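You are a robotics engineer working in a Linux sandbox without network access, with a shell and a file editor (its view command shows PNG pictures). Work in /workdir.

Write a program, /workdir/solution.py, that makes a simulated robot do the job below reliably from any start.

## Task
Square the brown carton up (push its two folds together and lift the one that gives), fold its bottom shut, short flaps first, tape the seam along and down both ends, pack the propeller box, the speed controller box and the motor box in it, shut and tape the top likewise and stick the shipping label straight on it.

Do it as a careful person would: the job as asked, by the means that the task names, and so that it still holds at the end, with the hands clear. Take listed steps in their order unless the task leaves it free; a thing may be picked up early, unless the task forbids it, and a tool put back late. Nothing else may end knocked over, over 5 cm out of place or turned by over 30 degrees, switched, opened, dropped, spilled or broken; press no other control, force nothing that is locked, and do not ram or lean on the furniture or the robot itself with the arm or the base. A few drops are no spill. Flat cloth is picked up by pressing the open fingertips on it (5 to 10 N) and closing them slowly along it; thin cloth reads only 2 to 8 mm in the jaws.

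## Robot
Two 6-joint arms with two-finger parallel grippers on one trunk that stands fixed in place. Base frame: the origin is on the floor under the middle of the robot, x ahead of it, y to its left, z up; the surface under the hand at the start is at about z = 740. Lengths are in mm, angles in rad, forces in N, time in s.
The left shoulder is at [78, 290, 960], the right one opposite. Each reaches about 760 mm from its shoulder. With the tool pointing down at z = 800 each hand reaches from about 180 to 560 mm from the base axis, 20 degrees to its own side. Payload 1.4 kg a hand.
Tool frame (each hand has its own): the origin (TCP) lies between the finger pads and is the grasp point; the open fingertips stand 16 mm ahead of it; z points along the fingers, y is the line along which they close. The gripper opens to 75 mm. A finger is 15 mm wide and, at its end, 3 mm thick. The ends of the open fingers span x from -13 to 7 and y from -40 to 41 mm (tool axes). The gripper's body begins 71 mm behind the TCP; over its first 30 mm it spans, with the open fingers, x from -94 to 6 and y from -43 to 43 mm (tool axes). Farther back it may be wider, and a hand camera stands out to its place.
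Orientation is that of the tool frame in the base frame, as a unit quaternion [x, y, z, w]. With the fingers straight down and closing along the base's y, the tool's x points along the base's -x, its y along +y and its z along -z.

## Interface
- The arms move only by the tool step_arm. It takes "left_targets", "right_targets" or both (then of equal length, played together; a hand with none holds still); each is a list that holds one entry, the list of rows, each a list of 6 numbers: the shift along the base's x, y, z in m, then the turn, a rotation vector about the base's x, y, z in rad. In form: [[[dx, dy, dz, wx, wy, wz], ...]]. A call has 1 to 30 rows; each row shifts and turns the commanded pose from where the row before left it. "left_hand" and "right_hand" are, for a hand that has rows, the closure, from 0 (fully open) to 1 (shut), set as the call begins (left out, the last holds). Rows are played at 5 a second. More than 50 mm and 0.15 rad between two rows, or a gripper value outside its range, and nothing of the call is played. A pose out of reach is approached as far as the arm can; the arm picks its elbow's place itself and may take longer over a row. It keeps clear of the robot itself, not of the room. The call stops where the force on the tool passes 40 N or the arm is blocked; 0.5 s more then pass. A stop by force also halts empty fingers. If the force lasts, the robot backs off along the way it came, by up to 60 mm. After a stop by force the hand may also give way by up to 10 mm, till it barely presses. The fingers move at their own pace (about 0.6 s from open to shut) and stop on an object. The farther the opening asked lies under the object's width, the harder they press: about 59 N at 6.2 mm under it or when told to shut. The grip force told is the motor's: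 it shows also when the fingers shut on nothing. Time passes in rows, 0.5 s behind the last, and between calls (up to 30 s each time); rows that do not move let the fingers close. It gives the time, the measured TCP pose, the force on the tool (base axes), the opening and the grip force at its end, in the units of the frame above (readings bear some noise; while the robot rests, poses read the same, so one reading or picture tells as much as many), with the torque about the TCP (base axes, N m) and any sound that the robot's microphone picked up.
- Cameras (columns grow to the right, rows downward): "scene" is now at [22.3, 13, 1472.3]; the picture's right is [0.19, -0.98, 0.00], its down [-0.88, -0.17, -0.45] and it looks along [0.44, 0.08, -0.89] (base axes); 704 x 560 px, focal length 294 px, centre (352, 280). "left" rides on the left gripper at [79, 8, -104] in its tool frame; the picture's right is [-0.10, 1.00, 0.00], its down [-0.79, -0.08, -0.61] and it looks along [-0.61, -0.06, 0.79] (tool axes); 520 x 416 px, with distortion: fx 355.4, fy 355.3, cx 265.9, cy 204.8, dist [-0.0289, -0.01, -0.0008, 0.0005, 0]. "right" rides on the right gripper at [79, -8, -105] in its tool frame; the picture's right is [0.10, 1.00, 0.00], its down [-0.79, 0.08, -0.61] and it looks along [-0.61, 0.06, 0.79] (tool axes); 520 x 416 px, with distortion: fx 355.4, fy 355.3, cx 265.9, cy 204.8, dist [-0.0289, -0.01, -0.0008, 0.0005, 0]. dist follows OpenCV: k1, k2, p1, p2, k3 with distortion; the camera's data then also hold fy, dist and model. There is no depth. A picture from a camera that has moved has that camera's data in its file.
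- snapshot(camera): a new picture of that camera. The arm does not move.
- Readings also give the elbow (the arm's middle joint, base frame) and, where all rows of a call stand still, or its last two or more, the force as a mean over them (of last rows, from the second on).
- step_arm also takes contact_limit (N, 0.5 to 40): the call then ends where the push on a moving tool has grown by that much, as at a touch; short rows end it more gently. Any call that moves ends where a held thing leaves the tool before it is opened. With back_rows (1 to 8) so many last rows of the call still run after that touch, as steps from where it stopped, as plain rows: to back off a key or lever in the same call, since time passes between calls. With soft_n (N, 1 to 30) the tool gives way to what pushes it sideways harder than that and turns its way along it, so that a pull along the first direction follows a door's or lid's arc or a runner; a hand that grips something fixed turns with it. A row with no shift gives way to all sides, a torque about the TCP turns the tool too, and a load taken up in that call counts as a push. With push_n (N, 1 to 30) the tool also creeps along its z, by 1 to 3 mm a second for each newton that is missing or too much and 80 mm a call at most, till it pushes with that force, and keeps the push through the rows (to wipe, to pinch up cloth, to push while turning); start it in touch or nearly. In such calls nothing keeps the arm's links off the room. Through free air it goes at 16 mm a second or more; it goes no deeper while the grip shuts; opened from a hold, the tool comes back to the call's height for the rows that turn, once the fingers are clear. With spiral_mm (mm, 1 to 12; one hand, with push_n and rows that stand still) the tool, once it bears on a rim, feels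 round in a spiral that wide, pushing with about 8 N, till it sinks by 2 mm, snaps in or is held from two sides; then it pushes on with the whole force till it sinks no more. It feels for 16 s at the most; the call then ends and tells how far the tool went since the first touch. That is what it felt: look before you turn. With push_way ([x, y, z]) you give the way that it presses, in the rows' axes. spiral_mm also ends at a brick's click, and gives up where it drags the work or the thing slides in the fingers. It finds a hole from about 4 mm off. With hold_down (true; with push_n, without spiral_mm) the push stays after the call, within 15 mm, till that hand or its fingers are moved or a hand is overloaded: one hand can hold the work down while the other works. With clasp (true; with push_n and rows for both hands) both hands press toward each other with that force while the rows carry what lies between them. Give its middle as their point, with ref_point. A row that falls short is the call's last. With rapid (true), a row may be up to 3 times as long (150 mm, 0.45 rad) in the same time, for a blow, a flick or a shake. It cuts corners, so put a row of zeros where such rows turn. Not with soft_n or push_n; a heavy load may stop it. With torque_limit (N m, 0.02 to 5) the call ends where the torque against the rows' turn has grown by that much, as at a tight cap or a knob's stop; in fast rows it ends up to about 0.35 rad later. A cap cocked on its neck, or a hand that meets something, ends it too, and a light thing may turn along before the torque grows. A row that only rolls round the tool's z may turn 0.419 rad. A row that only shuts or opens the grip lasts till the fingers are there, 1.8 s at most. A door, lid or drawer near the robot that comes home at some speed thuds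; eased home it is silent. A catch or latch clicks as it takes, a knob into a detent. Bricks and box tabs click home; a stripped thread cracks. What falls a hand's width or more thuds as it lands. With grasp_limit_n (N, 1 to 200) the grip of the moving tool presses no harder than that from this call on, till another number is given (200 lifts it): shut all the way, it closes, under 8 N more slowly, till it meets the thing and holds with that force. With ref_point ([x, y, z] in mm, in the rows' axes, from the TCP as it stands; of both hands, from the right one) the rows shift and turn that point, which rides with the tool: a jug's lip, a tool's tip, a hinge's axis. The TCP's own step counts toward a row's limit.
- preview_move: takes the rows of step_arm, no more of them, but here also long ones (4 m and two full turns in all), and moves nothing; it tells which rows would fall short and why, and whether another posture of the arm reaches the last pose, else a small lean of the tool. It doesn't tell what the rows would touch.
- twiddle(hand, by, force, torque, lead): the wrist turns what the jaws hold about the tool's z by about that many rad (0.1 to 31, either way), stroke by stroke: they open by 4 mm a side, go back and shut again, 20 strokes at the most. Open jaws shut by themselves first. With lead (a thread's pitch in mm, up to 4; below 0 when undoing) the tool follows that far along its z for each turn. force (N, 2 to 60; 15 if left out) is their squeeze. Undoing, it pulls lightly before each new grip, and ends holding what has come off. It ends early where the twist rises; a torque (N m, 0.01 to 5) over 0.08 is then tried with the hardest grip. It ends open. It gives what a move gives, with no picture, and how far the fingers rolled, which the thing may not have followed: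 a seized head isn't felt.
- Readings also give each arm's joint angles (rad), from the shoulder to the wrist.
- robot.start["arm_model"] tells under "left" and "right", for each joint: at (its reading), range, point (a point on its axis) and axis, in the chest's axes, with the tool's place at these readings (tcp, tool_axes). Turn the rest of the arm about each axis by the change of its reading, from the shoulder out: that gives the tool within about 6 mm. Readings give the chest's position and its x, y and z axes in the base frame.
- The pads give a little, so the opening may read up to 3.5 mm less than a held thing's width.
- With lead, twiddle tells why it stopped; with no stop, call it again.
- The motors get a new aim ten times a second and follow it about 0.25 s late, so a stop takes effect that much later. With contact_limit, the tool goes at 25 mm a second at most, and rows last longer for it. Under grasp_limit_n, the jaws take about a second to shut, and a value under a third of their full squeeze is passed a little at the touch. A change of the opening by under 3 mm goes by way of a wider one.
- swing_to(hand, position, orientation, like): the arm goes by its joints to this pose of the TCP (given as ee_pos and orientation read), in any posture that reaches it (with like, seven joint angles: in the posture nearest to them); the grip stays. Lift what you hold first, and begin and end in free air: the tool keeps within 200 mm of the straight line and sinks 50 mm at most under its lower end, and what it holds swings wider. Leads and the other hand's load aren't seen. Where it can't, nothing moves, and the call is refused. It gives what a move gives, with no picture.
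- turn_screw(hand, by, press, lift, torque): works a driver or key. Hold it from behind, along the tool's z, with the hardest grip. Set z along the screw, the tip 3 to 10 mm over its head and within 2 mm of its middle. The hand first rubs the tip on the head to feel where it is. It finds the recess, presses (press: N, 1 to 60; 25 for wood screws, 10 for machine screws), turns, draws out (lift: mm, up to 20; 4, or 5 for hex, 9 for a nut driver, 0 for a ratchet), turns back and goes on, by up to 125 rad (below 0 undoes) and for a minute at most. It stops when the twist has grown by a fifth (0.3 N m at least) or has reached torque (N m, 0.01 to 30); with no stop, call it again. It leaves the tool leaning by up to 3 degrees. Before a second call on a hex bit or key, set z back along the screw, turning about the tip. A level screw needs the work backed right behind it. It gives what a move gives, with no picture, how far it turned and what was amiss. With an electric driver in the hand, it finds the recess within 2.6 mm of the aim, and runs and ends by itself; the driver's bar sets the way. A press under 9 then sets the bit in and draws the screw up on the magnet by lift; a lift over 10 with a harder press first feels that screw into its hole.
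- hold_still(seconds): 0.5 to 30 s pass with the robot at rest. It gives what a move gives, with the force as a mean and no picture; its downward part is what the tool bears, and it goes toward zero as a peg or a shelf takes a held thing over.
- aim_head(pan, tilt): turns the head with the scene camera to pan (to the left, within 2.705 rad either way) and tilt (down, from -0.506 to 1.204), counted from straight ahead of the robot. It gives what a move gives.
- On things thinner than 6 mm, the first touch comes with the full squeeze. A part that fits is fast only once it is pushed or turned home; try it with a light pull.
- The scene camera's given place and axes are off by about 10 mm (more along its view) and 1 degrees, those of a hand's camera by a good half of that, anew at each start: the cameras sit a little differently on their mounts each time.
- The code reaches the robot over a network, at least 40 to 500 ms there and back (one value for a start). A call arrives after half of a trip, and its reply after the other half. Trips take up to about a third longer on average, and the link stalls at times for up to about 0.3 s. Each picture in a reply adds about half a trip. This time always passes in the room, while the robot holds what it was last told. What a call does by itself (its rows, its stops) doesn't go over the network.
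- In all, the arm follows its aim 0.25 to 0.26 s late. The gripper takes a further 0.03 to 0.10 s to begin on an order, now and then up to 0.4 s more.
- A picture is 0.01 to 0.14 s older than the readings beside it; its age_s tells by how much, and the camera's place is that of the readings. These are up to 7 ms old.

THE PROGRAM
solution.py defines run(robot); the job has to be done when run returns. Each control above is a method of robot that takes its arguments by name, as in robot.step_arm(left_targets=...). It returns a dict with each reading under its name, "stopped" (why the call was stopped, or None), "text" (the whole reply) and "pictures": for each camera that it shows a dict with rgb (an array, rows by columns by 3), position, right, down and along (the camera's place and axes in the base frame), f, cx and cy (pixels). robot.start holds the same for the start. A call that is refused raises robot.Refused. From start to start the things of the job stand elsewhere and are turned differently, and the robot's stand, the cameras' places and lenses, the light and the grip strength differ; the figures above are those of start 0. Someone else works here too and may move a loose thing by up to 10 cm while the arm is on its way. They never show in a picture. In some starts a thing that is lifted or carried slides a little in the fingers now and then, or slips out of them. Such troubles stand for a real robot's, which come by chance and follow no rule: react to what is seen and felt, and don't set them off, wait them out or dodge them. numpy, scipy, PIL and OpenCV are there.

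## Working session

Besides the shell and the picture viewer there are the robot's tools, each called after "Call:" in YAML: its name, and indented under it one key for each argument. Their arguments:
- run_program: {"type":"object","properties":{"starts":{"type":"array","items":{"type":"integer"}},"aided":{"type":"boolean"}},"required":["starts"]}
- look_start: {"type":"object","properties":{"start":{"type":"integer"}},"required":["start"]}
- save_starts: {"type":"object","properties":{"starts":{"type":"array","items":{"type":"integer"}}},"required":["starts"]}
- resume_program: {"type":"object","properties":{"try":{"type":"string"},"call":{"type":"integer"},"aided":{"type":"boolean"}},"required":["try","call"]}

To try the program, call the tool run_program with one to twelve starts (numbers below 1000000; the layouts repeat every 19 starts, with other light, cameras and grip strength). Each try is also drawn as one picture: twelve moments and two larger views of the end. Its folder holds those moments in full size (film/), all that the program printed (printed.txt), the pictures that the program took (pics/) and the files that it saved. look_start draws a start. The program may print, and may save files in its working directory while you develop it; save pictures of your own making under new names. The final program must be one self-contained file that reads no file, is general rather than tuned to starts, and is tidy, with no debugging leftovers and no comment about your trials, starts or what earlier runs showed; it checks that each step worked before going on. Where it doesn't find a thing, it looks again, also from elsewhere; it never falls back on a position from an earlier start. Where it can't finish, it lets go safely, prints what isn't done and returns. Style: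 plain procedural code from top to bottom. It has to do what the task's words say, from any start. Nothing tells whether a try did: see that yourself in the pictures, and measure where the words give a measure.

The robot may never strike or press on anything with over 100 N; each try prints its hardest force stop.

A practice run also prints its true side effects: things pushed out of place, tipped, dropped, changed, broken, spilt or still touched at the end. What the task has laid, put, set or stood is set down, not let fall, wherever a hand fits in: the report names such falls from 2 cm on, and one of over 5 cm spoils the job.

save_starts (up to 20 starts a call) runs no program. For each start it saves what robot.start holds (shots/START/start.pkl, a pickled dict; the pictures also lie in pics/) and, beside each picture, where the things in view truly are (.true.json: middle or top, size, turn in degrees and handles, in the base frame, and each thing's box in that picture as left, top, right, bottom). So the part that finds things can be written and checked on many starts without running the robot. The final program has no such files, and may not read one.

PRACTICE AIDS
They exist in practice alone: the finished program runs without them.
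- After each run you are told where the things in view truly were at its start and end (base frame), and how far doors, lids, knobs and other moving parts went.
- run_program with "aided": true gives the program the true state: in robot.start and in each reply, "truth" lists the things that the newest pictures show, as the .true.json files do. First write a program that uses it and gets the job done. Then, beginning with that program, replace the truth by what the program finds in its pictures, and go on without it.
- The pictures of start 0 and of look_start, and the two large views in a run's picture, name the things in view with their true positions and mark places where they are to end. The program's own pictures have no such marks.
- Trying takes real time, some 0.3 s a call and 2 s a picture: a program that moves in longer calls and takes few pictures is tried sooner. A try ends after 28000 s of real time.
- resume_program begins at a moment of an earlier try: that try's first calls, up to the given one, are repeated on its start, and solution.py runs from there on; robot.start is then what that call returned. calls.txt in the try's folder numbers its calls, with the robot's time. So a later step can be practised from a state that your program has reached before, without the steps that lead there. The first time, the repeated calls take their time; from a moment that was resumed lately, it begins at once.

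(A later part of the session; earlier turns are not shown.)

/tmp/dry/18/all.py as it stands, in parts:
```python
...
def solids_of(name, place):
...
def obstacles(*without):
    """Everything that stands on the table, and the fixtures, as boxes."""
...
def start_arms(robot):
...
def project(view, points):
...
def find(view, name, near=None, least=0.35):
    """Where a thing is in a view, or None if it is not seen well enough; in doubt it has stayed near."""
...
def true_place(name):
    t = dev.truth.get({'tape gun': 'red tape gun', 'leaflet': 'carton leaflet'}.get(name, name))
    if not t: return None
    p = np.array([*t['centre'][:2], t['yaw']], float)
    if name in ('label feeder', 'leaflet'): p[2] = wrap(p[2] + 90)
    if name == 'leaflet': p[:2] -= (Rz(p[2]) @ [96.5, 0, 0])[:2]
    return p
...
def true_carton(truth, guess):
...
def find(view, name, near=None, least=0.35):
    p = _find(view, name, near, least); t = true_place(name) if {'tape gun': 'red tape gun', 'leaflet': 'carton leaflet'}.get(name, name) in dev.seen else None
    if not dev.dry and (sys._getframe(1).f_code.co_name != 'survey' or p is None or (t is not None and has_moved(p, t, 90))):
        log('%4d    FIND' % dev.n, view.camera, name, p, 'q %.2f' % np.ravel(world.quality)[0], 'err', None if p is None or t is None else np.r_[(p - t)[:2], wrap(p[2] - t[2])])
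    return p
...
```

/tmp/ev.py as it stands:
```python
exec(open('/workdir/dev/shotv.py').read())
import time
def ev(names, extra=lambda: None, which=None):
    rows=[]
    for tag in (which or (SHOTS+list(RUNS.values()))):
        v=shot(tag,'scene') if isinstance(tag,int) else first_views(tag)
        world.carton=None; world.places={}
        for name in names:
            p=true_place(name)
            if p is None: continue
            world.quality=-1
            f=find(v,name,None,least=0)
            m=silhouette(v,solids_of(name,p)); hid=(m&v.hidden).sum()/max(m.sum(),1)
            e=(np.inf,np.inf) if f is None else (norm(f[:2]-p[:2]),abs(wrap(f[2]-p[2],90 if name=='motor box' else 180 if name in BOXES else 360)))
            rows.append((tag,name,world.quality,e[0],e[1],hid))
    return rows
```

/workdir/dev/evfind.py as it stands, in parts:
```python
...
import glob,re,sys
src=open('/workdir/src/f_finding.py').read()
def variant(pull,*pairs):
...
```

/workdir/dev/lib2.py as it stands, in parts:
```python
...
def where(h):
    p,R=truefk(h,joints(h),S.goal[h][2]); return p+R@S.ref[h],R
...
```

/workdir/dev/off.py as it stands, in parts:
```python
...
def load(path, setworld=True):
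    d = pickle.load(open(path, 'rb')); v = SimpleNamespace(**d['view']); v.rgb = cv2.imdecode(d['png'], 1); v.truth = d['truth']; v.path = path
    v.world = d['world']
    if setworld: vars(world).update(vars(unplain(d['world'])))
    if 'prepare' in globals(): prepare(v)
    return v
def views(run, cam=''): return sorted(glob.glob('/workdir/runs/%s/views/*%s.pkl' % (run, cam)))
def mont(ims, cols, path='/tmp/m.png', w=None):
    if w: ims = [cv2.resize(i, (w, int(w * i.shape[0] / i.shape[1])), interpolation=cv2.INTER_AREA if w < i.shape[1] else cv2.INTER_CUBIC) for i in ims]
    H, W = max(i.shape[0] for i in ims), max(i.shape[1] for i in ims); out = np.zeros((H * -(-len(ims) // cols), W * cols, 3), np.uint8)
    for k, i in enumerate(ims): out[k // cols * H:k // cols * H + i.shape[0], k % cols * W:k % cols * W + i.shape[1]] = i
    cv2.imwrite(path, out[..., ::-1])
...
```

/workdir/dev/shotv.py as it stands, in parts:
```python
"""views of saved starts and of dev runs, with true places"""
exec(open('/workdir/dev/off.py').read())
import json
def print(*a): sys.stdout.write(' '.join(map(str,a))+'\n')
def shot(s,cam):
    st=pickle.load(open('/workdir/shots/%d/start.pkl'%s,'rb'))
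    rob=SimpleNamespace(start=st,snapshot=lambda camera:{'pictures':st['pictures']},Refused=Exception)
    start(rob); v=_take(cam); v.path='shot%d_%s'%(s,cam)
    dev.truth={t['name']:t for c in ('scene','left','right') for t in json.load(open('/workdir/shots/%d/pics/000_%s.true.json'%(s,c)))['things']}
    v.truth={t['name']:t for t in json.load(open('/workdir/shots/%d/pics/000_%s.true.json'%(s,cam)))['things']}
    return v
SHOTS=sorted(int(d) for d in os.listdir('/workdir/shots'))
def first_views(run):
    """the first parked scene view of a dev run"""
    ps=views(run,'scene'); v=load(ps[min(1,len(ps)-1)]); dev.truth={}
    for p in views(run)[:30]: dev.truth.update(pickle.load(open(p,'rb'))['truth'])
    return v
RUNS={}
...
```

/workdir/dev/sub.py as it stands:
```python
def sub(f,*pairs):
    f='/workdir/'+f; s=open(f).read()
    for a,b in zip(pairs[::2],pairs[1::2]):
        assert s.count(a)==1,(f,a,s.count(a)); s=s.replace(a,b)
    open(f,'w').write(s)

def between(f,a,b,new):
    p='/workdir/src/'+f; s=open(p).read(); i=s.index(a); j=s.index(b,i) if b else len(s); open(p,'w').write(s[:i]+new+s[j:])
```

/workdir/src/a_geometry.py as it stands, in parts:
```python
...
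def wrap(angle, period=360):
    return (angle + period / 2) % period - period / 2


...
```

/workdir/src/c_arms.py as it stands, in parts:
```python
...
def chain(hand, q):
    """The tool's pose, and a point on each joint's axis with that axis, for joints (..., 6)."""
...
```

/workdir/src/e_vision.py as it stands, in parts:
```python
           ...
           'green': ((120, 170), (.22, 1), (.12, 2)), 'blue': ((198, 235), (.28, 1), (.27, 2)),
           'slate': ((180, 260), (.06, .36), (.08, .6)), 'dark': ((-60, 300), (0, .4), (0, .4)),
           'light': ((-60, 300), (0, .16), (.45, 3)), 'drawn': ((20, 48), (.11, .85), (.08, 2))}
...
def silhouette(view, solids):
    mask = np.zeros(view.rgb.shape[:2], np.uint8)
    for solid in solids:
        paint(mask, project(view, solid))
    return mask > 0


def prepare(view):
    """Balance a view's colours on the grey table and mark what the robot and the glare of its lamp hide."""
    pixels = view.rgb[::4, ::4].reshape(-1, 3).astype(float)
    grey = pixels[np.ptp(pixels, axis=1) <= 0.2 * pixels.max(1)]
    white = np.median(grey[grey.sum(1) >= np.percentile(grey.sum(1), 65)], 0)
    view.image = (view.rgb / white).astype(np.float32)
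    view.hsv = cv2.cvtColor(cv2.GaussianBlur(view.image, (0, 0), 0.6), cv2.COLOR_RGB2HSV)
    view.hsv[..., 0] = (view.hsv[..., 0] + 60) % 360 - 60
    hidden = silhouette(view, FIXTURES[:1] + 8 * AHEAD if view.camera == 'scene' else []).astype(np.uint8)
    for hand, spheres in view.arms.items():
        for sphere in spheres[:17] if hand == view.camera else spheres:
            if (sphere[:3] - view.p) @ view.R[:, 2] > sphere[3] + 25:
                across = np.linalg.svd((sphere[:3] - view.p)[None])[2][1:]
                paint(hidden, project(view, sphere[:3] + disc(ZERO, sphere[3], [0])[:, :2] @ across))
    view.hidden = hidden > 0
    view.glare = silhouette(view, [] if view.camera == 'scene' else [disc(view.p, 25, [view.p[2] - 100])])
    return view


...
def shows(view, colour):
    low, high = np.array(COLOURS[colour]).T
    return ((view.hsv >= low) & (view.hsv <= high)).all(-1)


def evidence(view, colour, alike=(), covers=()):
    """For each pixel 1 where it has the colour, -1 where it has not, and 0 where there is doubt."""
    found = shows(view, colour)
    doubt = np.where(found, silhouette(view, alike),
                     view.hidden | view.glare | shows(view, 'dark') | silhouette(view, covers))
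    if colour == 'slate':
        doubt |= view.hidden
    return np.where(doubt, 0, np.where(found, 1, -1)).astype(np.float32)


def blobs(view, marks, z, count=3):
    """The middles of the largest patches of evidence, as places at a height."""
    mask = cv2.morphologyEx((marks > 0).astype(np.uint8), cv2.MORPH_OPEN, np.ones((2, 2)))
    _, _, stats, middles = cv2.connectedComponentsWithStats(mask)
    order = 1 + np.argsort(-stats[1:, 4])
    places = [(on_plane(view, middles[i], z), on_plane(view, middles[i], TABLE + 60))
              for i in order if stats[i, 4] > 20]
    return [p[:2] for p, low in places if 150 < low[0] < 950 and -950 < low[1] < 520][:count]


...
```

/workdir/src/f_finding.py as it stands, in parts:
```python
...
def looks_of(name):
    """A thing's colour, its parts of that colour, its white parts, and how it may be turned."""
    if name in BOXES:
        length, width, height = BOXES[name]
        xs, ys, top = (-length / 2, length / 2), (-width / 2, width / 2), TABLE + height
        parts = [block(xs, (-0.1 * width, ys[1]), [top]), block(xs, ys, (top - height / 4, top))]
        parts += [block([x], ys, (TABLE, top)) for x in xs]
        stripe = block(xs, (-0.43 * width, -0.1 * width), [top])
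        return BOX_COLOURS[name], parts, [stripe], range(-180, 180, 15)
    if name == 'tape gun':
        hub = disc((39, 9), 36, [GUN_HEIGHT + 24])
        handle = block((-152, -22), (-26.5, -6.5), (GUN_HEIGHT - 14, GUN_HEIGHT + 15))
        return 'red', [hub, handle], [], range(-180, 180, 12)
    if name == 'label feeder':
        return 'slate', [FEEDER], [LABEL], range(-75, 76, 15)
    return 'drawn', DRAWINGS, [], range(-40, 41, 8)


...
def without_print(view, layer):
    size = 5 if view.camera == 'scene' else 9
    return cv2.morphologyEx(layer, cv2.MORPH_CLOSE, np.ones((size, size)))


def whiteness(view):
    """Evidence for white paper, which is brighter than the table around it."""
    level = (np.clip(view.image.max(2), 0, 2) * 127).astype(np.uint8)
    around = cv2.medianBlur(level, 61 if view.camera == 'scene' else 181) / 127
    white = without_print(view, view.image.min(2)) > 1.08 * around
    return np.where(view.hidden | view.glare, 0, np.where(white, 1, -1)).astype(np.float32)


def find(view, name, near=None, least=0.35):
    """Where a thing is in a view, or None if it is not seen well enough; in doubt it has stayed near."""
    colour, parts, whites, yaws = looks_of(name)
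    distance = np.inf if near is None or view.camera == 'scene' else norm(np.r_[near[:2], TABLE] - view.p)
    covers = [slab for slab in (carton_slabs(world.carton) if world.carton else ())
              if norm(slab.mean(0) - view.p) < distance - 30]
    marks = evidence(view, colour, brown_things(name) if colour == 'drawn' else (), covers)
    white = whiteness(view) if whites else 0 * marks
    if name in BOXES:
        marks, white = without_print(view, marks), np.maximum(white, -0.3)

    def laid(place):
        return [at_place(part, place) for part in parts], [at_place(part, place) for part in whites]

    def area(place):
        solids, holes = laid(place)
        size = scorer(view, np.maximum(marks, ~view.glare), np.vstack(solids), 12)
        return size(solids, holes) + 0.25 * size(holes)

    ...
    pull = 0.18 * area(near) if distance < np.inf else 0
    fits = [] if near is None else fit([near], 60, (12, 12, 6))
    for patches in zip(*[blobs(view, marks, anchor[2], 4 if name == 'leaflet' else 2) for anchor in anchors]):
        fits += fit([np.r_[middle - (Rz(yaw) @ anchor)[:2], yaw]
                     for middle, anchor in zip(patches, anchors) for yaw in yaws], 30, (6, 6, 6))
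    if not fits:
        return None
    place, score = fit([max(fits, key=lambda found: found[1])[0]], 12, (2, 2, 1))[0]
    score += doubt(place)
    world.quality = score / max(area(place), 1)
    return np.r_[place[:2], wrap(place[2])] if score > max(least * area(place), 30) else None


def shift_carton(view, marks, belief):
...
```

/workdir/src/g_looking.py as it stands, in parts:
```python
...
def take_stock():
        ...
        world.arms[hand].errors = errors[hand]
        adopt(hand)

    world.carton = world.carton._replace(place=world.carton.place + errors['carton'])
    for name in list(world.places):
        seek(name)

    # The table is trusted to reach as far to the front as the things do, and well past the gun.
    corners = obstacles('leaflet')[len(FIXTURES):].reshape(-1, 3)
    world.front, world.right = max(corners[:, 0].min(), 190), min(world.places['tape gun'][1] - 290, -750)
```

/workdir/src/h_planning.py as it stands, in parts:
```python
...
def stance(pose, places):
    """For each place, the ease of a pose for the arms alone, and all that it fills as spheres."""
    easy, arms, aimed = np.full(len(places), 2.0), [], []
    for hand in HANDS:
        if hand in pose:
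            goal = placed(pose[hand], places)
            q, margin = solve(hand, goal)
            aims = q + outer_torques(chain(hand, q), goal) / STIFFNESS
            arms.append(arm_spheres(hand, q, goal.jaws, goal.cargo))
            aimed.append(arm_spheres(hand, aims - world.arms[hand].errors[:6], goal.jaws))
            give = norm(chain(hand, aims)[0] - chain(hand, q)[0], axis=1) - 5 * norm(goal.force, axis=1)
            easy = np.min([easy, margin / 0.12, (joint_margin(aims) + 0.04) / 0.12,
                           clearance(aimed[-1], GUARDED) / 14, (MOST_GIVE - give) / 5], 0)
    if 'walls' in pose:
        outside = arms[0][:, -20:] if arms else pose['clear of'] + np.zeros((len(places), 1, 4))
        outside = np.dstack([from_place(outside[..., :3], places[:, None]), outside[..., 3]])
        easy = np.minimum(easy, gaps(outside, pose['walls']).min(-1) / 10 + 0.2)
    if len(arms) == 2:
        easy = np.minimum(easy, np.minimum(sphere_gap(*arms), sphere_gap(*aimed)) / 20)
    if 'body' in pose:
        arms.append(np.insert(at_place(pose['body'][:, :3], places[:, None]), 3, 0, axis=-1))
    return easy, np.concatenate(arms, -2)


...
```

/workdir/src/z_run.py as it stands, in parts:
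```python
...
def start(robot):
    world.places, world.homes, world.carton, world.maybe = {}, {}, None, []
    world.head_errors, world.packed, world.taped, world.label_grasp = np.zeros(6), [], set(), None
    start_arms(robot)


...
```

```bash
cd /workdir; cat > /tmp/e1.py <<'EOF'
exec(open('/workdir/dev/sub.py').read())
sub('src/h_planning.py',"""            give = norm(chain(hand, aims)[0] - chain(hand, q)[0], axis=1) - 5 * norm(goal.force, axis=1)
""","""            borne = norm(goal.force + 9.81 * goal.cargo.mass * UP, axis=1)
            give = norm(chain(hand, aims)[0] - chain(hand, q)[0], axis=1) - 5 * borne
""")
sub('src/e_vision.py','''def prepare(view):
    """Balance a view's colours on the grey table and mark what the robot and the glare of its lamp hide."""
    pixels = view.rgb[::4, ::4].reshape(-1, 3).astype(float)
    grey = pixels[np.ptp(pixels, axis=1) <= 0.2 * pixels.max(1)]
    white = np.median(grey[grey.sum(1) >= np.percentile(grey.sum(1), 65)], 0)
    view.image = (view.rgb / white).astype(np.float32)
''','''def table_colour(rgb, cast=None):
    """The colour of the grey table in a picture; the robot's black parts show the cast if it is not known."""
    pixels = rgb[::4, ::4].reshape(-1, 3) + 1.0
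    plain = pixels / (np.percentile(pixels, 6, axis=0) if cast is None else cast)
    grey = pixels[np.ptp(plain, axis=1) <= 0.2 * plain.max(1)]
    return np.median(grey[grey.sum(1) >= np.percentile(grey.sum(1), 65)], 0)


def prepare(view):
    """Balance a view's colours on the table and mark what the robot and the glare of its lamp hide."""
    view.image = (view.rgb / table_colour(view.rgb, world.casts[view.camera])).astype(np.float32)
''',
"'slate': ((180, 260), (.06, .36), (.08, .6))","'slate': ((180, 260), (.04, .36), (.08, .6))",
'''    found = shows(view, colour)
    doubt = np.where(found, silhouette(view, alike),
                     view.hidden | view.glare | shows(view, 'dark') | silhouette(view, covers))
    if colour == 'slate':
        doubt |= view.hidden
''','''    found = shows(view, colour)
    doubt = np.where(found, silhouette(view, alike),
                     view.hidden | view.glare | shows(view, 'dark') | silhouette(view, covers))
    if colour == 'slate':
        found |= shows(view, 'dark')
        doubt = view.hidden | doubt & ~found
''')
sub('src/f_finding.py','''    white = whiteness(view) if whites else 0 * marks
    if name in BOXES:
        marks, white = without_print(view, marks), np.maximum(white, -0.3)
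''','''    if name in BOXES:
        marks, white = without_print(view, marks), np.maximum(whiteness(view), -0.3)
    else:   # much else is dark, but has no label on it
        white = np.minimum(6 * without_print(view, -marks), 1)
''')
sub('src/z_run.py',"""    start_arms(robot)
""","""    world.casts = {camera: table_colour(picture['rgb']) for camera, picture in robot.start['pictures'].items()}
    start_arms(robot)
""")
sub('src/g_looking.py',"obstacles('leaflet')[len(FIXTURES):]","obstacles('leaflet', 'label feeder')[len(FIXTURES):]")
sub('dev/off.py',"    if 'prepare' in globals(): prepare(v)","    if 'casts' not in d['world']: world.casts = {c: np.ones(3) for c in ('scene', 'left', 'right')}\n    if 'prepare' in globals(): prepare(v)")
EOF
python3 /tmp/e1.py; awk 'length>110{print FILENAME": "FNR}' src/*.py
cat > /tmp/wb3.py <<'EOF'
exec(open('/tmp/ev.py').read())
def old(rgb):
    pixels = rgb[::4, ::4].reshape(-1, 3).astype(float)
    grey = pixels[np.ptp(pixels, axis=1) <= 0.2 * pixels.max(1)]
    return np.median(grey[grey.sum(1) >= np.percentile(grey.sum(1), 65)], 0)
rows=[]
for s in SHOTS:
    st=pickle.load(open('/workdir/shots/%d/start.pkl'%s,'rb'))
    for cam,p in st['pictures'].items():
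        o=old(p['rgb']); c=table_colour(p['rgb']); n=table_colour(p['rgb'],c); r=(n-1)/o
        rows.append(((s,cam),o,n,c,np.ptp(r)/r.max(),abs(r.mean()-1)))
for k in (4,5):
    rows.sort(key=lambda r:-r[k]); print('--',k,[round(float(x),3) for x in np.percentile([r[k] for r in rows],[50,90,99,100])])
    for r in rows[:8]: print(r[0],r[1],r[2],r[3],'%.3f %.3f'%r[4:])
rows=[]
for run in list(RUNS.values())[-36:]:
    for cam in ('scene','left','right'):
        ps=views(run,cam)
        if not ps: continue
        rd=lambda p: cv2.imdecode(pickle.load(open(p,'rb'))['png'],1)
        c=table_colour(rd(ps[0]))
        for p in ps:
            rgb=rd(p); o=old(rgb); n=table_colour(rgb,c); r=(n-1)/o
            rows.append((p[14:],o,n,c,np.ptp(r)/r.max(),abs(r.mean()-1)))
for k in (4,5):
    rows.sort(key=lambda r:-r[k]); print('--',k,[round(float(x),3) for x in np.percentile([r[k] for r in rows],[50,90,99,100])])
    for r in rows[:8]: print(r[0],r[1],r[2],r[3],'%.3f %.3f'%r[4:])
EOF
timeout 550 python3 /tmp/wb3.py
```

```text
src/z_run.py: 100
-- 4 [0.0, 0.006, 0.009, 0.092]
(1041, 'scene') [199. 178. 164.] [152. 131. 114.] [152. 130. 114.] 0.092 0.274
(1025, 'scene') [154.5 175.  187.5] [148. 175. 194.] [148. 175. 194.] 0.076 0.008
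(1066, 'right') [192. 214. 228.] [177.  200.5 217. ] [177. 201. 217.] 0.032 0.068
(1049, 'right') [197. 216. 234.] [195. 212. 228.] [195. 212. 228.] 0.015 0.023
(1091, 'right') [162. 187. 194.] [161. 184. 191.] [161. 184. 191.] 0.009 0.018
(1069, 'right') [159. 170. 183.] [157. 168. 182.] [157. 168. 182.] 0.008 0.016
(1043, 'right') [209. 200. 180.] [207. 198. 177.] [207. 198. 178.] 0.008 0.017
(7, 'scene') [130. 140. 145.] [130. 141. 146.] [131. 141. 146.] 0.008 0.003
-- 5 [0.0, 0.004, 0.018, 0.274]
(1041, 'scene') [199. 178. 164.] [152. 131. 114.] [152. 130. 114.] 0.092 0.274
(1066, 'right') [192. 214. 228.] [177.  200.5 217. ] [177. 201. 217.] 0.032 0.068
(1069, 'scene') [146. 163. 178.] [137. 153. 168.] [137. 153. 168.] 0.007 0.066
(1049, 'right') [197. 216. 234.] [195. 212. 228.] [195. 212. 228.] 0.015 0.023
(1091, 'right') [162. 187. 194.] [161. 184. 191.] [161. 184. 191.] 0.009 0.018
(1043, 'right') [209. 200. 180.] [207. 198. 177.] [207. 198. 178.] 0.008 0.017
(1069, 'right') [159. 170. 183.] [157. 168. 182.] [157. 168. 182.] 0.008 0.016
(1072, 'scene') [166. 154. 144.] [165. 153. 143.] [165. 152. 143.] 0.002 0.013
-- 4 [0.0, 0.006, 0.01, 0.07]
061_start108/views/0235_right.pkl [252. 224. 211.] [191. 167. 149.] [194. 169. 150.] 0.070 0.268
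061_start108/views/0054_right.pkl [147. 131. 120.] [178. 155. 137.] [194. 169. 150.] 0.059 0.171
061_start108/views/0044_right.pkl [188.  166.5 151. ] [211. 182. 160.] [194. 169. 150.] 0.057 0.086
061_start108/views/0387_right.pkl [158. 140. 128.] [166. 144. 128.] [194. 169. 150.] 0.050 0.019
061_start108/views/0374_right.pkl [132. 119. 106.] [149. 130. 114.] [194. 169. 150.] 0.049 0.090
061_start108/views/0050_right.pkl [192.  170.5 154. ] [205. 178. 157.] [194. 169. 150.] 0.047 0.038
061_start108/views/0042_right.pkl [177.5 157.  143.5] [190. 166. 147.] [194. 169. 150.] 0.044 0.044
057_start56/views/0091_left.pkl [215. 190. 175.] [182. 158. 142.] [200. 176. 162.] 0.043 0.175
-- 5 [0.0, 0.006, 0.03, 0.484]
061_start108/views/0052_right.pkl [118. 105.  96.] [179. 157. 141.] [194. 169. 150.] 0.033 0.484
061_start108/views/0040_right.pkl [154. 136. 124.] [204. 179. 159.] [194. 169. 150.] 0.033 0.300
061_start108/views/0405_right.pkl [130. 116. 105.] [169. 149. 133.] [194. 169. 150.] 0.027 0.275
061_start108/views/0235_right.pkl [252. 224. 211.] [191. 167. 149.] [194. 169. 150.] 0.070 0.268
057_start56/views/0091_left.pkl [215. 190. 175.] [182. 158. 142.] [200. 176. 162.] 0.043 0.175
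061_start108/views/0054_right.pkl [147. 131. 120.] [178. 155. 137.] [194. 169. 150.] 0.059 0.171
057_start56/views/0023_left.pkl [217. 192. 177.] [185. 163. 150.] [200. 176. 162.] 0.007 0.156
057_start56/views/0021_left.pkl [249. 220. 203.] [213. 189. 174.] [200. 176. 162.] 0.004 0.147
```

```bash
cd /workdir; python3 - <<'EOF'
exec(open('/workdir/dev/sub.py').read())
sub('src/z_run.py',"""    world.casts = {camera: table_colour(picture['rgb']) for camera, picture in robot.start['pictures'].items()}
""","""    world.casts = {camera: table_colour(shot['rgb']) for camera, shot in robot.start['pictures'].items()}
""")
EOF
cat > /tmp/ev3.py <<'EOF'
exec(open('/tmp/ev.py').read())
names=sys.argv[1].split(',')
rows=[]
for tag in SHOTS+list(RUNS.values()):
    v=shot(tag,'scene') if isinstance(tag,int) else first_views(tag)
    for name in names:
        p=true_place(name)
        if p is None: continue
        m=silhouette(v,solids_of(name,p)); hid=(m&v.hidden).sum()/max(m.sum(),1)
        world.carton=None; world.places={}; world.quality=-1
        if name=='leaflet':
            c=true_carton(dev.truth,Carton(np.array([400.,-200,0]),FLAT,2.0,np.zeros(8)))[0]; g=true_place('tape gun')
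            if c is None or g is None: continue
            world.carton=c; world.places={'tape gun':g}
        if hid>0.3 and name!='label feeder': continue
        f=find(v,name,None,least=0)
        e=(np.inf,np.inf) if f is None else (norm(f[:2]-p[:2]),abs(wrap(f[2]-p[2],90 if name=='motor box' else 180 if name in BOXES else 360)))
        rows.append((tag,name,world.quality,e[0],e[1],hid))
for name in names:
    rs=[r for r in rows if r[1]==name]; print('==',name,len(rs))
    vis=sorted([r for r in rs if r[5]<0.12],key=lambda r:r[2]); print('visible',len(vis),'median q %.2f'%np.median([r[2] for r in vis]))
    for r in vis[:6]: print('  ',r[0],'q %.2f  err %.0f %.0f hid %.2f'%r[2:])
    print(' wrong, best q')
    for r in sorted([r for r in rs if r[3]>32 or r[4]>12],key=lambda r:-r[2])[:6]: print('  ',r[0],'q %.2f  err %.0f %.0f hid %.2f'%r[2:])
EOF
(timeout 570 python3 /tmp/ev3.py 'label feeder,tape gun,leaflet' > /tmp/o1.txt 2>&1 &) ; timeout 570 python3 /tmp/ev3.py 'propeller box,speed controller box,motor box'; sleep 20; cat /tmp/o1.txt
```

```text
== propeller box 174
visible 145 median q 0.88
   1019 q 0.73  err 9 1 hid 0.00
   1002 q 0.73  err 12 0 hid 0.00
   042_start12 q 0.73  err 8 0 hid 0.00
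   1060 q 0.75  err 15 1 hid 0.00
   1083 q 0.76  err 26 0 hid 0.10
   1022 q 0.77  err 20 1 hid 0.00
 wrong, best q
   062_start0 q 0.94  err 34 1 hid 0.00
   059_start71 q 0.90  err 36 2 hid 0.00
   32 q 0.86  err 36 0 hid 0.01
   14 q 0.79  err 42 0 hid 0.00
   042_start14 q 0.78  err 37 0 hid 0.00
== speed controller box 191
visible 170 median q 0.70
   25 q 0.46  err 14 0 hid 0.00
   1098 q 0.48  err 10 2 hid 0.00
   1060 q 0.49  err 11 2 hid 0.00
   1050 q 0.50  err 8 3 hid 0.00
   059_start63 q 0.51  err 12 0 hid 0.00
   1077 q 0.52  err 7 1 hid 0.00
 wrong, best q
   059_start71 q 0.83  err 36 0 hid 0.00
   062_start0 q 0.81  err 33 0 hid 0.24
   051_start57 q 0.71  err 34 0 hid 0.23
   042_start14 q 0.64  err 34 0 hid 0.00
   14 q 0.62  err 39 0 hid 0.00
== motor box 193
visible 189 median q 0.72
   1077 q 0.50  err 8 2 hid 0.00
   1060 q 0.51  err 9 1 hid 0.00
   1098 q 0.52  err 4 2 hid 0.00
   1050 q 0.52  err 10 2 hid 0.00
   064_start132 q 0.53  err 25 2 hid 0.00
   1094 q 0.55  err 12 3 hid 0.00
 wrong, best q
   059_start71 q 0.77  err 34 2 hid 0.00
   1080 q 0.70  err 37 4 hid 0.00
   14 q 0.66  err 38 1 hid 0.00
   042_start14 q 0.63  err 33 0 hid 0.00
== label feeder 180
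visible 115 median q 0.74
   059_start71 q 0.28  err 749 77 hid 0.00
   1041 q 0.32  err 463 128 hid 0.00
   1084 q 0.37  err 797 59 hid 0.00
   1042 q 0.39  err 690 65 hid 0.00
   1077 q 0.42  err 9 1 hid 0.00
   063_start3 q 0.43  err 849 18 hid 0.00
 wrong, best q
   062_start0 q 0.85  err 37 0 hid 0.00
   042_start4 q 0.76  err 32 0 hid 0.00
   051_start57 q 0.76  err 35 2 hid 0.00
   1012 q 0.73  err 33 1 hid 0.00
   042_start14 q 0.69  err 36 0 hid 0.00
   064_start121 q 0.53  err 452 120 hid 0.00
== tape gun 111
visible 64 median q 0.76
   063_start3 q 0.52  err 30 2 hid 0.09
   1052 q 0.64  err 18 0 hid 0.11
   059_start60 q 0.66  err 9 0 hid 0.08
   1060 q 0.66  err 18 2 hid 0.03
   1066 q 0.66  err 8 0 hid 0.07
   051_start40 q 0.66  err 23 0 hid 0.00
 wrong, best q
   042_start14 q 0.79  err 37 1 hid 0.19
   064_start121 q 0.67  err 41 0 hid 0.16
   1031 q 0.67  err 33 1 hid 0.24
   1061 q 0.58  err 43 1 hid 0.24
== leaflet 71
visible 64 median q 0.75
   063_start3 q 0.62  err 19 1 hid 0.00
   064_start121 q 0.63  err 31 0 hid 0.00
   044_start15 q 0.67  err 29 1 hid 0.00
   059_start66 q 0.68  err 27 0 hid 0.00
   042_start18 q 0.70  err 58 1 hid 0.00
   064_start117 q 0.71  err 33 1 hid 0.00
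 wrong, best q
   059_start71 q 0.78  err 54 1 hid 0.00
   062_start0 q 0.76  err 42 1 hid 0.00
   042_start4 q 0.76  err 37 2 hid 0.00
   043_start5 q 0.75  err 38 0 hid 0.00
   26 q 0.75  err 40 1 hid 0.04
   1082 q 0.72  err 52 0 hid 0.04
```

```bash
cd /workdir; cat > /tmp/ev4.py <<'EOF'
exec(open('/tmp/ev.py').read())
ims=[]; rows=[]
for tag in SHOTS+list(RUNS.values()):
  for cam in (('scene','left','right') if isinstance(tag,int) else ('scene',)):
    v=shot(tag,cam) if isinstance(tag,int) else first_views(tag)
    name='label feeder'; p=true_place(name)
    if p is None: continue
    m=silhouette(v,solids_of(name,p)); hid=(m&v.hidden).sum()/max(m.sum(),1) if m.sum()>100 else 1
    world.carton=None; world.places={}; world.quality=-1
    f=find(v,name,None,least=0)
    e=(np.inf,np.inf) if f is None else (norm(f[:2]-p[:2]),abs(wrap(f[2]-p[2])))
    rows.append((tag,cam,world.quality,e[0],e[1],hid,f))
    if f is not None and (e[0]>50 or e[1]>12) and world.quality>0.27:
        im=v.rgb.copy(); im[v.hidden]=im[v.hidden]//2+np.uint8([0,0,100])
        for s in solids_of(name,f): cv2.polylines(im,[cv2.convexHull(project(v,s).astype(np.int32))],True,(255,0,0),2)
        cv2.putText(im,'%s %.2f'%(tag,world.quality),(10,40),0,1.2,(255,255,0),2); ims.append((world.quality,im))
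bad=sorted([r for r in rows if r[6] is not None and (r[3]>50 or r[4]>12)],key=lambda r:-r[2])
for r in bad[:14]: print(r[0],r[1],'q %.2f  err %.0f %.0f hid %.2f'%r[2:6],r[6])
vis=sorted([r for r in rows if r[5]<0.12 and r[1]=='scene'],key=lambda r:r[2]); print('visible',len(vis),'median q %.2f'%np.median([r[2] for r in vis]))
for r in vis[:10]: print('  ',r[0],r[1],'q %.2f  err %.0f %.0f hid %.2f'%r[2:6])
if ims: mont([i for q,i in sorted(ims,key=lambda t:-t[0])[:9]],3,w=420)
EOF
timeout 570 python3 /tmp/ev4.py
```

```text
1057 right q 0.95  err 31 90 hid 0.00 [ 438.1  177.4 -107.1]
20 right q 0.95  err 30 88 hid 0.00 [553.7 211.5 -90.9]
26 left q 0.93  err 36 96 hid 0.00 [480.7  29.2  96.1]
1068 left q 0.91  err 15 85 hid 0.00 [522.8  43.5 101. ]
35 left q 0.88  err 18 89 hid 0.00 [522.   34.6  87. ]
37 right q 0.88  err 65 48 hid 0.00 [575.6  72.8 -32.2]
7 left q 0.86  err 18 94 hid 0.00 [496.7  17.2  94.4]
1058 right q 0.86  err 15 95 hid 0.00 [506.5  35.6 -94.8]
1042 left q 0.84  err 31 89 hid 0.00 [534.2  39.2  87.2]
6 right q 0.83  err 8 86 hid 0.00 [409.6  79.2 -64.1]
1022 left q 0.82  err 37 58 hid 0.39 [564.3  51.8  58.2]
1093 right q 0.80  err 6 92 hid 0.00 [499.8  10.4 -78.9]
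38 left q 0.79  err 287 130 hid 0.22 [ 772.1  244.6 -129.5]
16 left q 0.79  err 24 92 hid 0.00 [509.4  55.   90.2]
visible 115 median q 0.74
   059_start71 scene q 0.28  err 749 77 hid 0.00
   1041 scene q 0.32  err 463 128 hid 0.00
   1084 scene q 0.37  err 797 59 hid 0.00
   1042 scene q 0.39  err 690 65 hid 0.00
   1077 scene q 0.42  err 9 1 hid 0.00
   063_start3 scene q 0.43  err 849 18 hid 0.00
   1098 scene q 0.49  err 16 1 hid 0.00
   1043 scene q 0.51  err 14 2 hid 0.00
   064_start128 scene q 0.52  err 3 0 hid 0.00
   064_start121 scene q 0.53  err 452 120 hid 0.00
```

View /tmp/m.png

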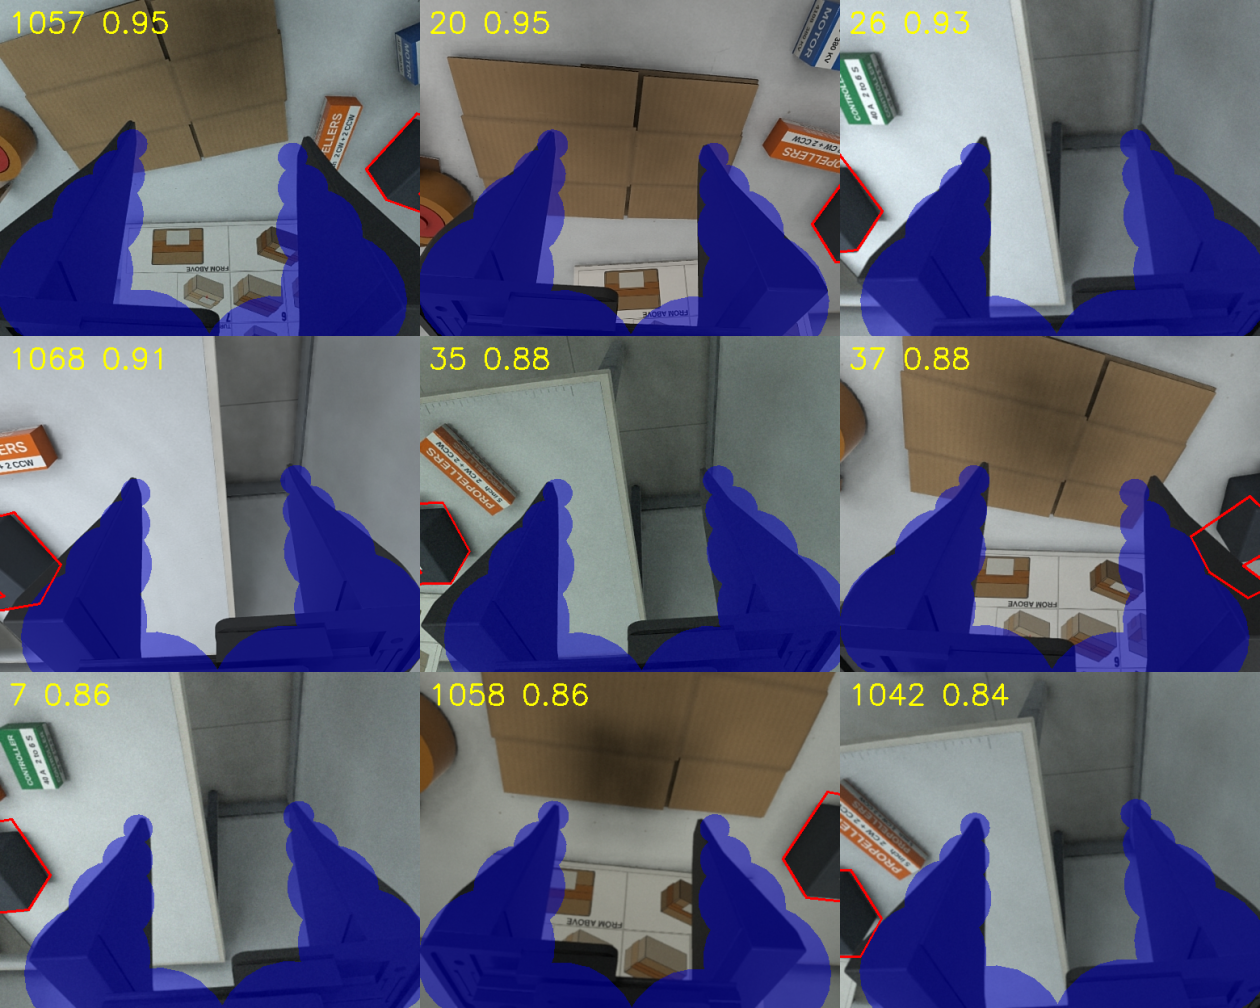

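```bash
cd /workdir; python3 - <<'EOF'
exec(open('/workdir/dev/sub.py').read())
sub('src/e_vision.py','''    if colour == 'slate':
        found |= shows(view, 'dark')
        doubt = view.hidden | doubt & ~found
''','''    if colour == 'slate':
        doubt |= view.hidden
''')
sub('src/f_finding.py','''    else:   # much else is dark, but has no label on it
        white = np.minimum(6 * without_print(view, -marks), 1)
''','''    else:   # much else is dark, but has no label on it
        white = without_print(view, np.where(shows(view, 'light'), 1, -4.0) * ~view.hidden)
''','''    score += doubt(place)
''','''    score += doubt(place)
    uv = project(view, np.vstack(laid(place)[0]))
    if near is None and (np.abs(uv - view.centre) > 1.1 * view.centre).any():
        return None
''')
EOF
timeout 570 python3 /tmp/ev4.py
```

```text
1004 left q 0.59  err 483 174 hid 0.00 [695.6 475.5 171.9]
064_start121 scene q 0.52  err 438 166 hid 0.00 [632.  418.2 165.5]
1050 right q 0.52  err 373 33 hid 0.79 [ 830.9 -185.1   39.2]
1079 left q 0.51  err 52 6 hid 0.23 [581.6  98.2   5.6]
1043 right q 0.50  err 319 48 hid 0.81 [ 759.1 -127.2   48. ]
1094 right q 0.49  err 375 154 hid 0.42 [ 772.3 -146.9 -144.8]
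1017 left q 0.40  err 556 25 hid 0.00 [833.4 459.9 -12.4]
1018 left q 0.38  err 17 89 hid 0.33 [545.8 132.5  98. ]
1047 right q 0.38  err 418 14 hid 0.58 [ 870.9 -168.5   13.6]
1081 right q 0.36  err 30 61 hid 0.76 [610.1 178.4  60.9]
1069 right q 0.35  err 47 34 hid 0.44 [541.5  80.8 -27.8]
18 right q 0.33  err 488 90 hid 0.43 [ 962.5 -116.8  -74.5]
1034 scene q 0.33  err 35 94 hid 0.49 [ 537.   159.8 -116.5]
36 right q 0.32  err 358 8 hid 0.82 [ 856.  -101.1    7.8]
visible 115 median q 0.74
   1077 scene q 0.32  err 8 0 hid 0.00
   064_start128 scene q 0.35  err 3 2 hid 0.00
   1043 scene q 0.35  err 14 2 hid 0.00
   1098 scene q 0.37  err 16 1 hid 0.00
   1041 scene q 0.48  err 7 0 hid 0.00
   061_start108 scene q 0.52  err 8 1 hid 0.00
   064_start121 scene q 0.52  err 438 166 hid 0.00
   1062 scene q 0.55  err 7 2 hid 0.00
   1035 scene q 0.56  err 4 2 hid 0.00
   1004 scene q 0.57  err 12 1 hid 0.00
```

View /tmp/m.png

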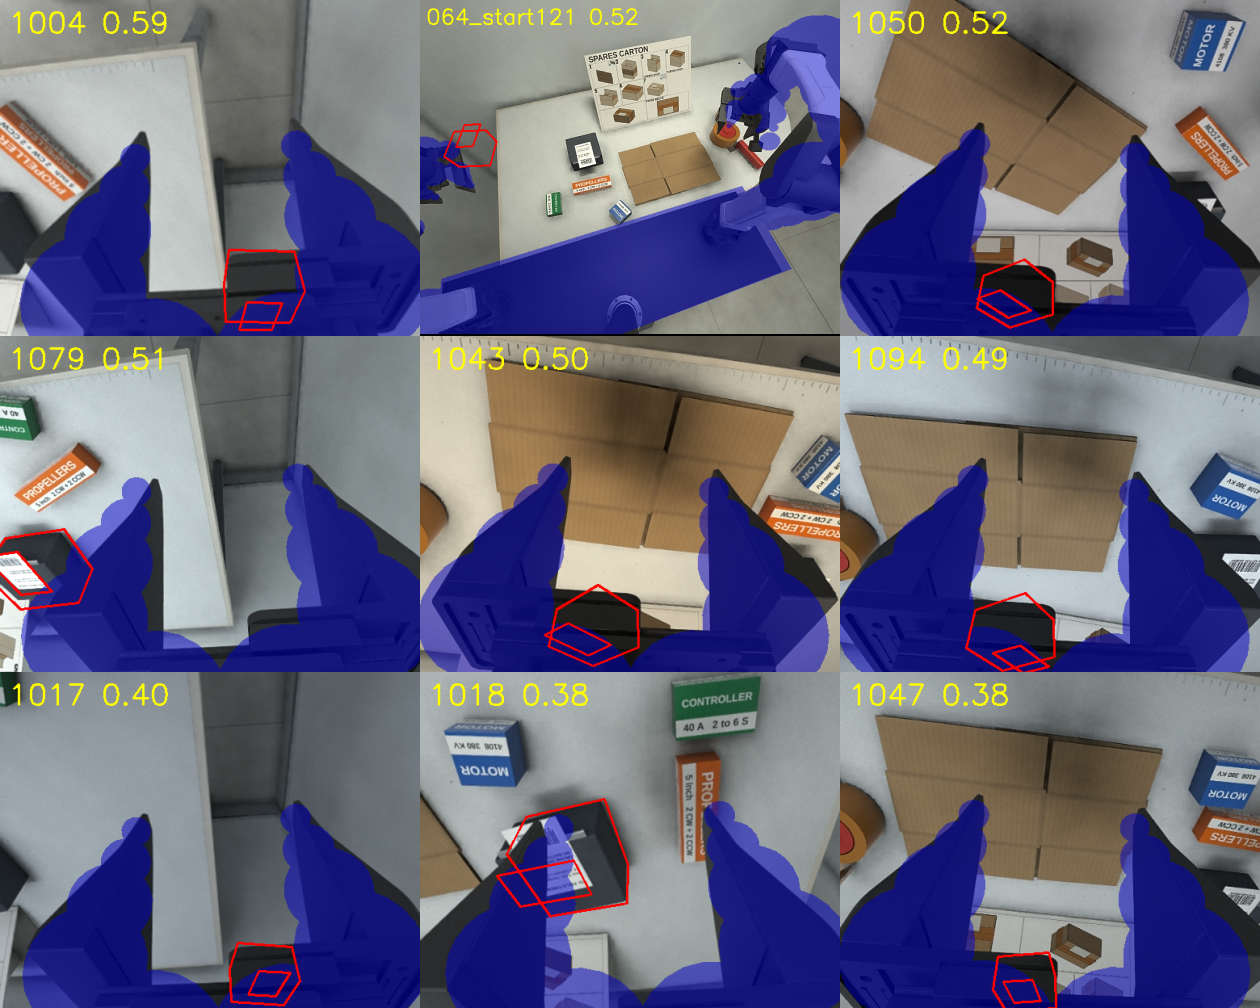

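```bash
cd /workdir; python3 - <<'EOF'
exec(open('/workdir/dev/sub.py').read())
sub('src/e_vision.py','''    if colour == 'slate':
        doubt |= view.hidden
    return np.where(doubt, 0, np.where(found, 1, -1)).astype(np.float32)
''','''    return np.where(doubt, 0, np.where(found, 1, -1)).astype(np.float32)
''',"mask = cv2.morphologyEx((marks > 0).astype(np.uint8)","mask = cv2.morphologyEx((marks == 1).astype(np.uint8)")
sub('src/f_finding.py','''    if name in BOXES:
        marks, white = without_print(view, marks), np.maximum(whiteness(view), -0.3)
    else:   # much else is dark, but has no label on it
        white = without_print(view, np.where(shows(view, 'light'), 1, -4.0) * ~view.hidden)
''','''    white = np.maximum(whiteness(view), -0.3) if whites else 0 * marks
    if name in BOXES:
        marks = without_print(view, marks)
    if name == 'label feeder':   # much else is dark, but has no label on it
        marks = np.maximum(marks, 1.8 * shows(view, 'dark') - 1, dtype=np.float32) * ~view.hidden
        white = np.where(view.hidden, -1, np.where(without_print(view, view.image.min(2)) > 0.8, 1, -4.0))
''', "count", "count") if False else None
s=open('src/f_finding.py').read()
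a=s.index("    if name in BOXES:\n        marks, white = without_print"); b=s.index("\n    def laid(place)")
s=s[:a]+'''    white = np.maximum(whiteness(view), -0.3) if whites else 0 * marks
    if name in BOXES:
        marks = without_print(view, marks)
    if name == 'label feeder':   # much else is dark, but has no label on it
        marks = np.maximum(marks, 1.8 * shows(view, 'dark') - 1, dtype=np.float32) * ~view.hidden
        white = np.where(view.hidden, -1, np.where(without_print(view, view.image.min(2)) > 0.8, 1, -4.0))
'''+s[b:]
open('src/f_finding.py','w').write(s)
EOF
timeout 570 python3 /tmp/ev4.py
```

```text
28 right q 0.60  err 377 99 hid 0.22 [ 747.7 -249.9  123.9]
1004 left q 0.56  err 481 170 hid 0.00 [695.4 473.  168.4]
1043 right q 0.55  err 315 47 hid 0.81 [ 758.9 -122.4   47. ]
1050 right q 0.51  err 367 40 hid 0.79 [ 825.4 -182.3   45.8]
1094 right q 0.44  err 378 147 hid 0.42 [ 775.3 -148.2 -137.8]
18 right q 0.44  err 454 101 hid 0.43 [ 923.9 -122.   -85.2]
1079 left q 0.43  err 53 8 hid 0.23 [580.3  99.    7.5]
13 left q 0.38  err 374 45 hid 0.00 [373.7 401.9  45. ]
31 right q 0.35  err 600 136 hid 1.00 [ 870.2 -279.6 -152.6]
24 left q 0.34  err 450 15 hid 0.39 [751.1 514.3  -8.9]
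1069 right q 0.34  err 47 35 hid 0.44 [540.8  81.5 -29.2]
1095 left q 0.33  err 294 4 hid 0.65 [748.1  79.4 -21. ]
1017 left q 0.32  err 557 26 hid 0.00 [833.9 459.9 -12.5]
36 right q 0.32  err 355 8 hid 0.82 [854.1 -99.1   7.8]
visible 115 median q 0.71
   1077 scene q 0.36  err 8 1 hid 0.00
   1098 scene q 0.39  err 14 1 hid 0.00
   1043 scene q 0.42  err 14 1 hid 0.00
   064_start128 scene q 0.45  err 2 0 hid 0.00
   1062 scene q 0.54  err 6 2 hid 0.00
   061_start108 scene q 0.55  err 9 1 hid 0.00
   064_start121 scene q 0.57  err 18 0 hid 0.00
   059_start63 scene q 0.57  err 6 0 hid 0.00
   1089 scene q 0.58  err 8 0 hid 0.09
   042_start2 scene q 0.58  err 8 0 hid 0.00
```

```bash
cd /workdir; python3 - <<'EOF'
exec(open('/workdir/dev/sub.py').read())
sub('src/f_finding.py',"""        white = np.where(view.hidden, -1, np.where(without_print(view, view.image.min(2)) > 0.8, 1, -4.0))
""","""        white = np.where((without_print(view, view.image.min(2)) > 0.8) & ~view.hidden, 1, -3.0)
""")
sub('src/e_vision.py',"'slate': ((180, 260), (.04, .36), (.08, .6))","'slate': ((180, 260), (.03, .36), (.08, .7))")
EOF
timeout 570 python3 /tmp/ev4.py
```

```text
19 right q 0.47  err 18 52 hid 0.32 [494.8 167.  -51.8]
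24 left q 0.46  err 401 81 hid 0.39 [563.2 496.7  87.4]
13 left q 0.45  err 405 74 hid 0.00 [375.4 435.5  74.2]
18 right q 0.40  err 456 56 hid 0.43 [ 910.7 -151.9   71.8]
1083 right q 0.35  err 43 41 hid 0.58 [459.8 163.9 -40.6]
1043 right q 0.34  err 313 40 hid 0.81 [ 761.1 -119.2   40. ]
1098 right q 0.34  err 348 66 hid 0.87 [ 894.8 -135.9   66. ]
1050 right q 0.30  err 367 32 hid 0.79 [ 828.  -180.4   38.5]
36 right q 0.30  err 369 173 hid 0.82 [ 865.1 -107.6  172.6]
1038 left q 0.26  err 80 87 hid 0.60 [542.7 138.6  69.8]
5 right q 0.21  err 69 39 hid 0.46 [520.7  75.1 -33. ]
1091 scene q 0.19  err 102 126 hid 0.69 [674.2 161.  103.5]
0 scene q 0.17  err 211 45 hid 0.56 [448.2 354.2 -45. ]
1017 left q 0.17  err 551 71 hid 0.00 [842.5 446.1  84.2]
visible 115 median q 0.77
   1098 scene q 0.43  err 14 1 hid 0.00
   1077 scene q 0.43  err 8 1 hid 0.00
   1043 scene q 0.47  err 14 2 hid 0.00
   064_start128 scene q 0.51  err 3 0 hid 0.00
   1062 scene q 0.58  err 7 2 hid 0.00
   1015 scene q 0.61  err 18 1 hid 0.10
   061_start108 scene q 0.62  err 9 0 hid 0.00
   059_start63 scene q 0.62  err 6 1 hid 0.00
   064_start121 scene q 0.62  err 19 0 hid 0.00
   059_start67 scene q 0.63  err 9 0 hid 0.00
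```

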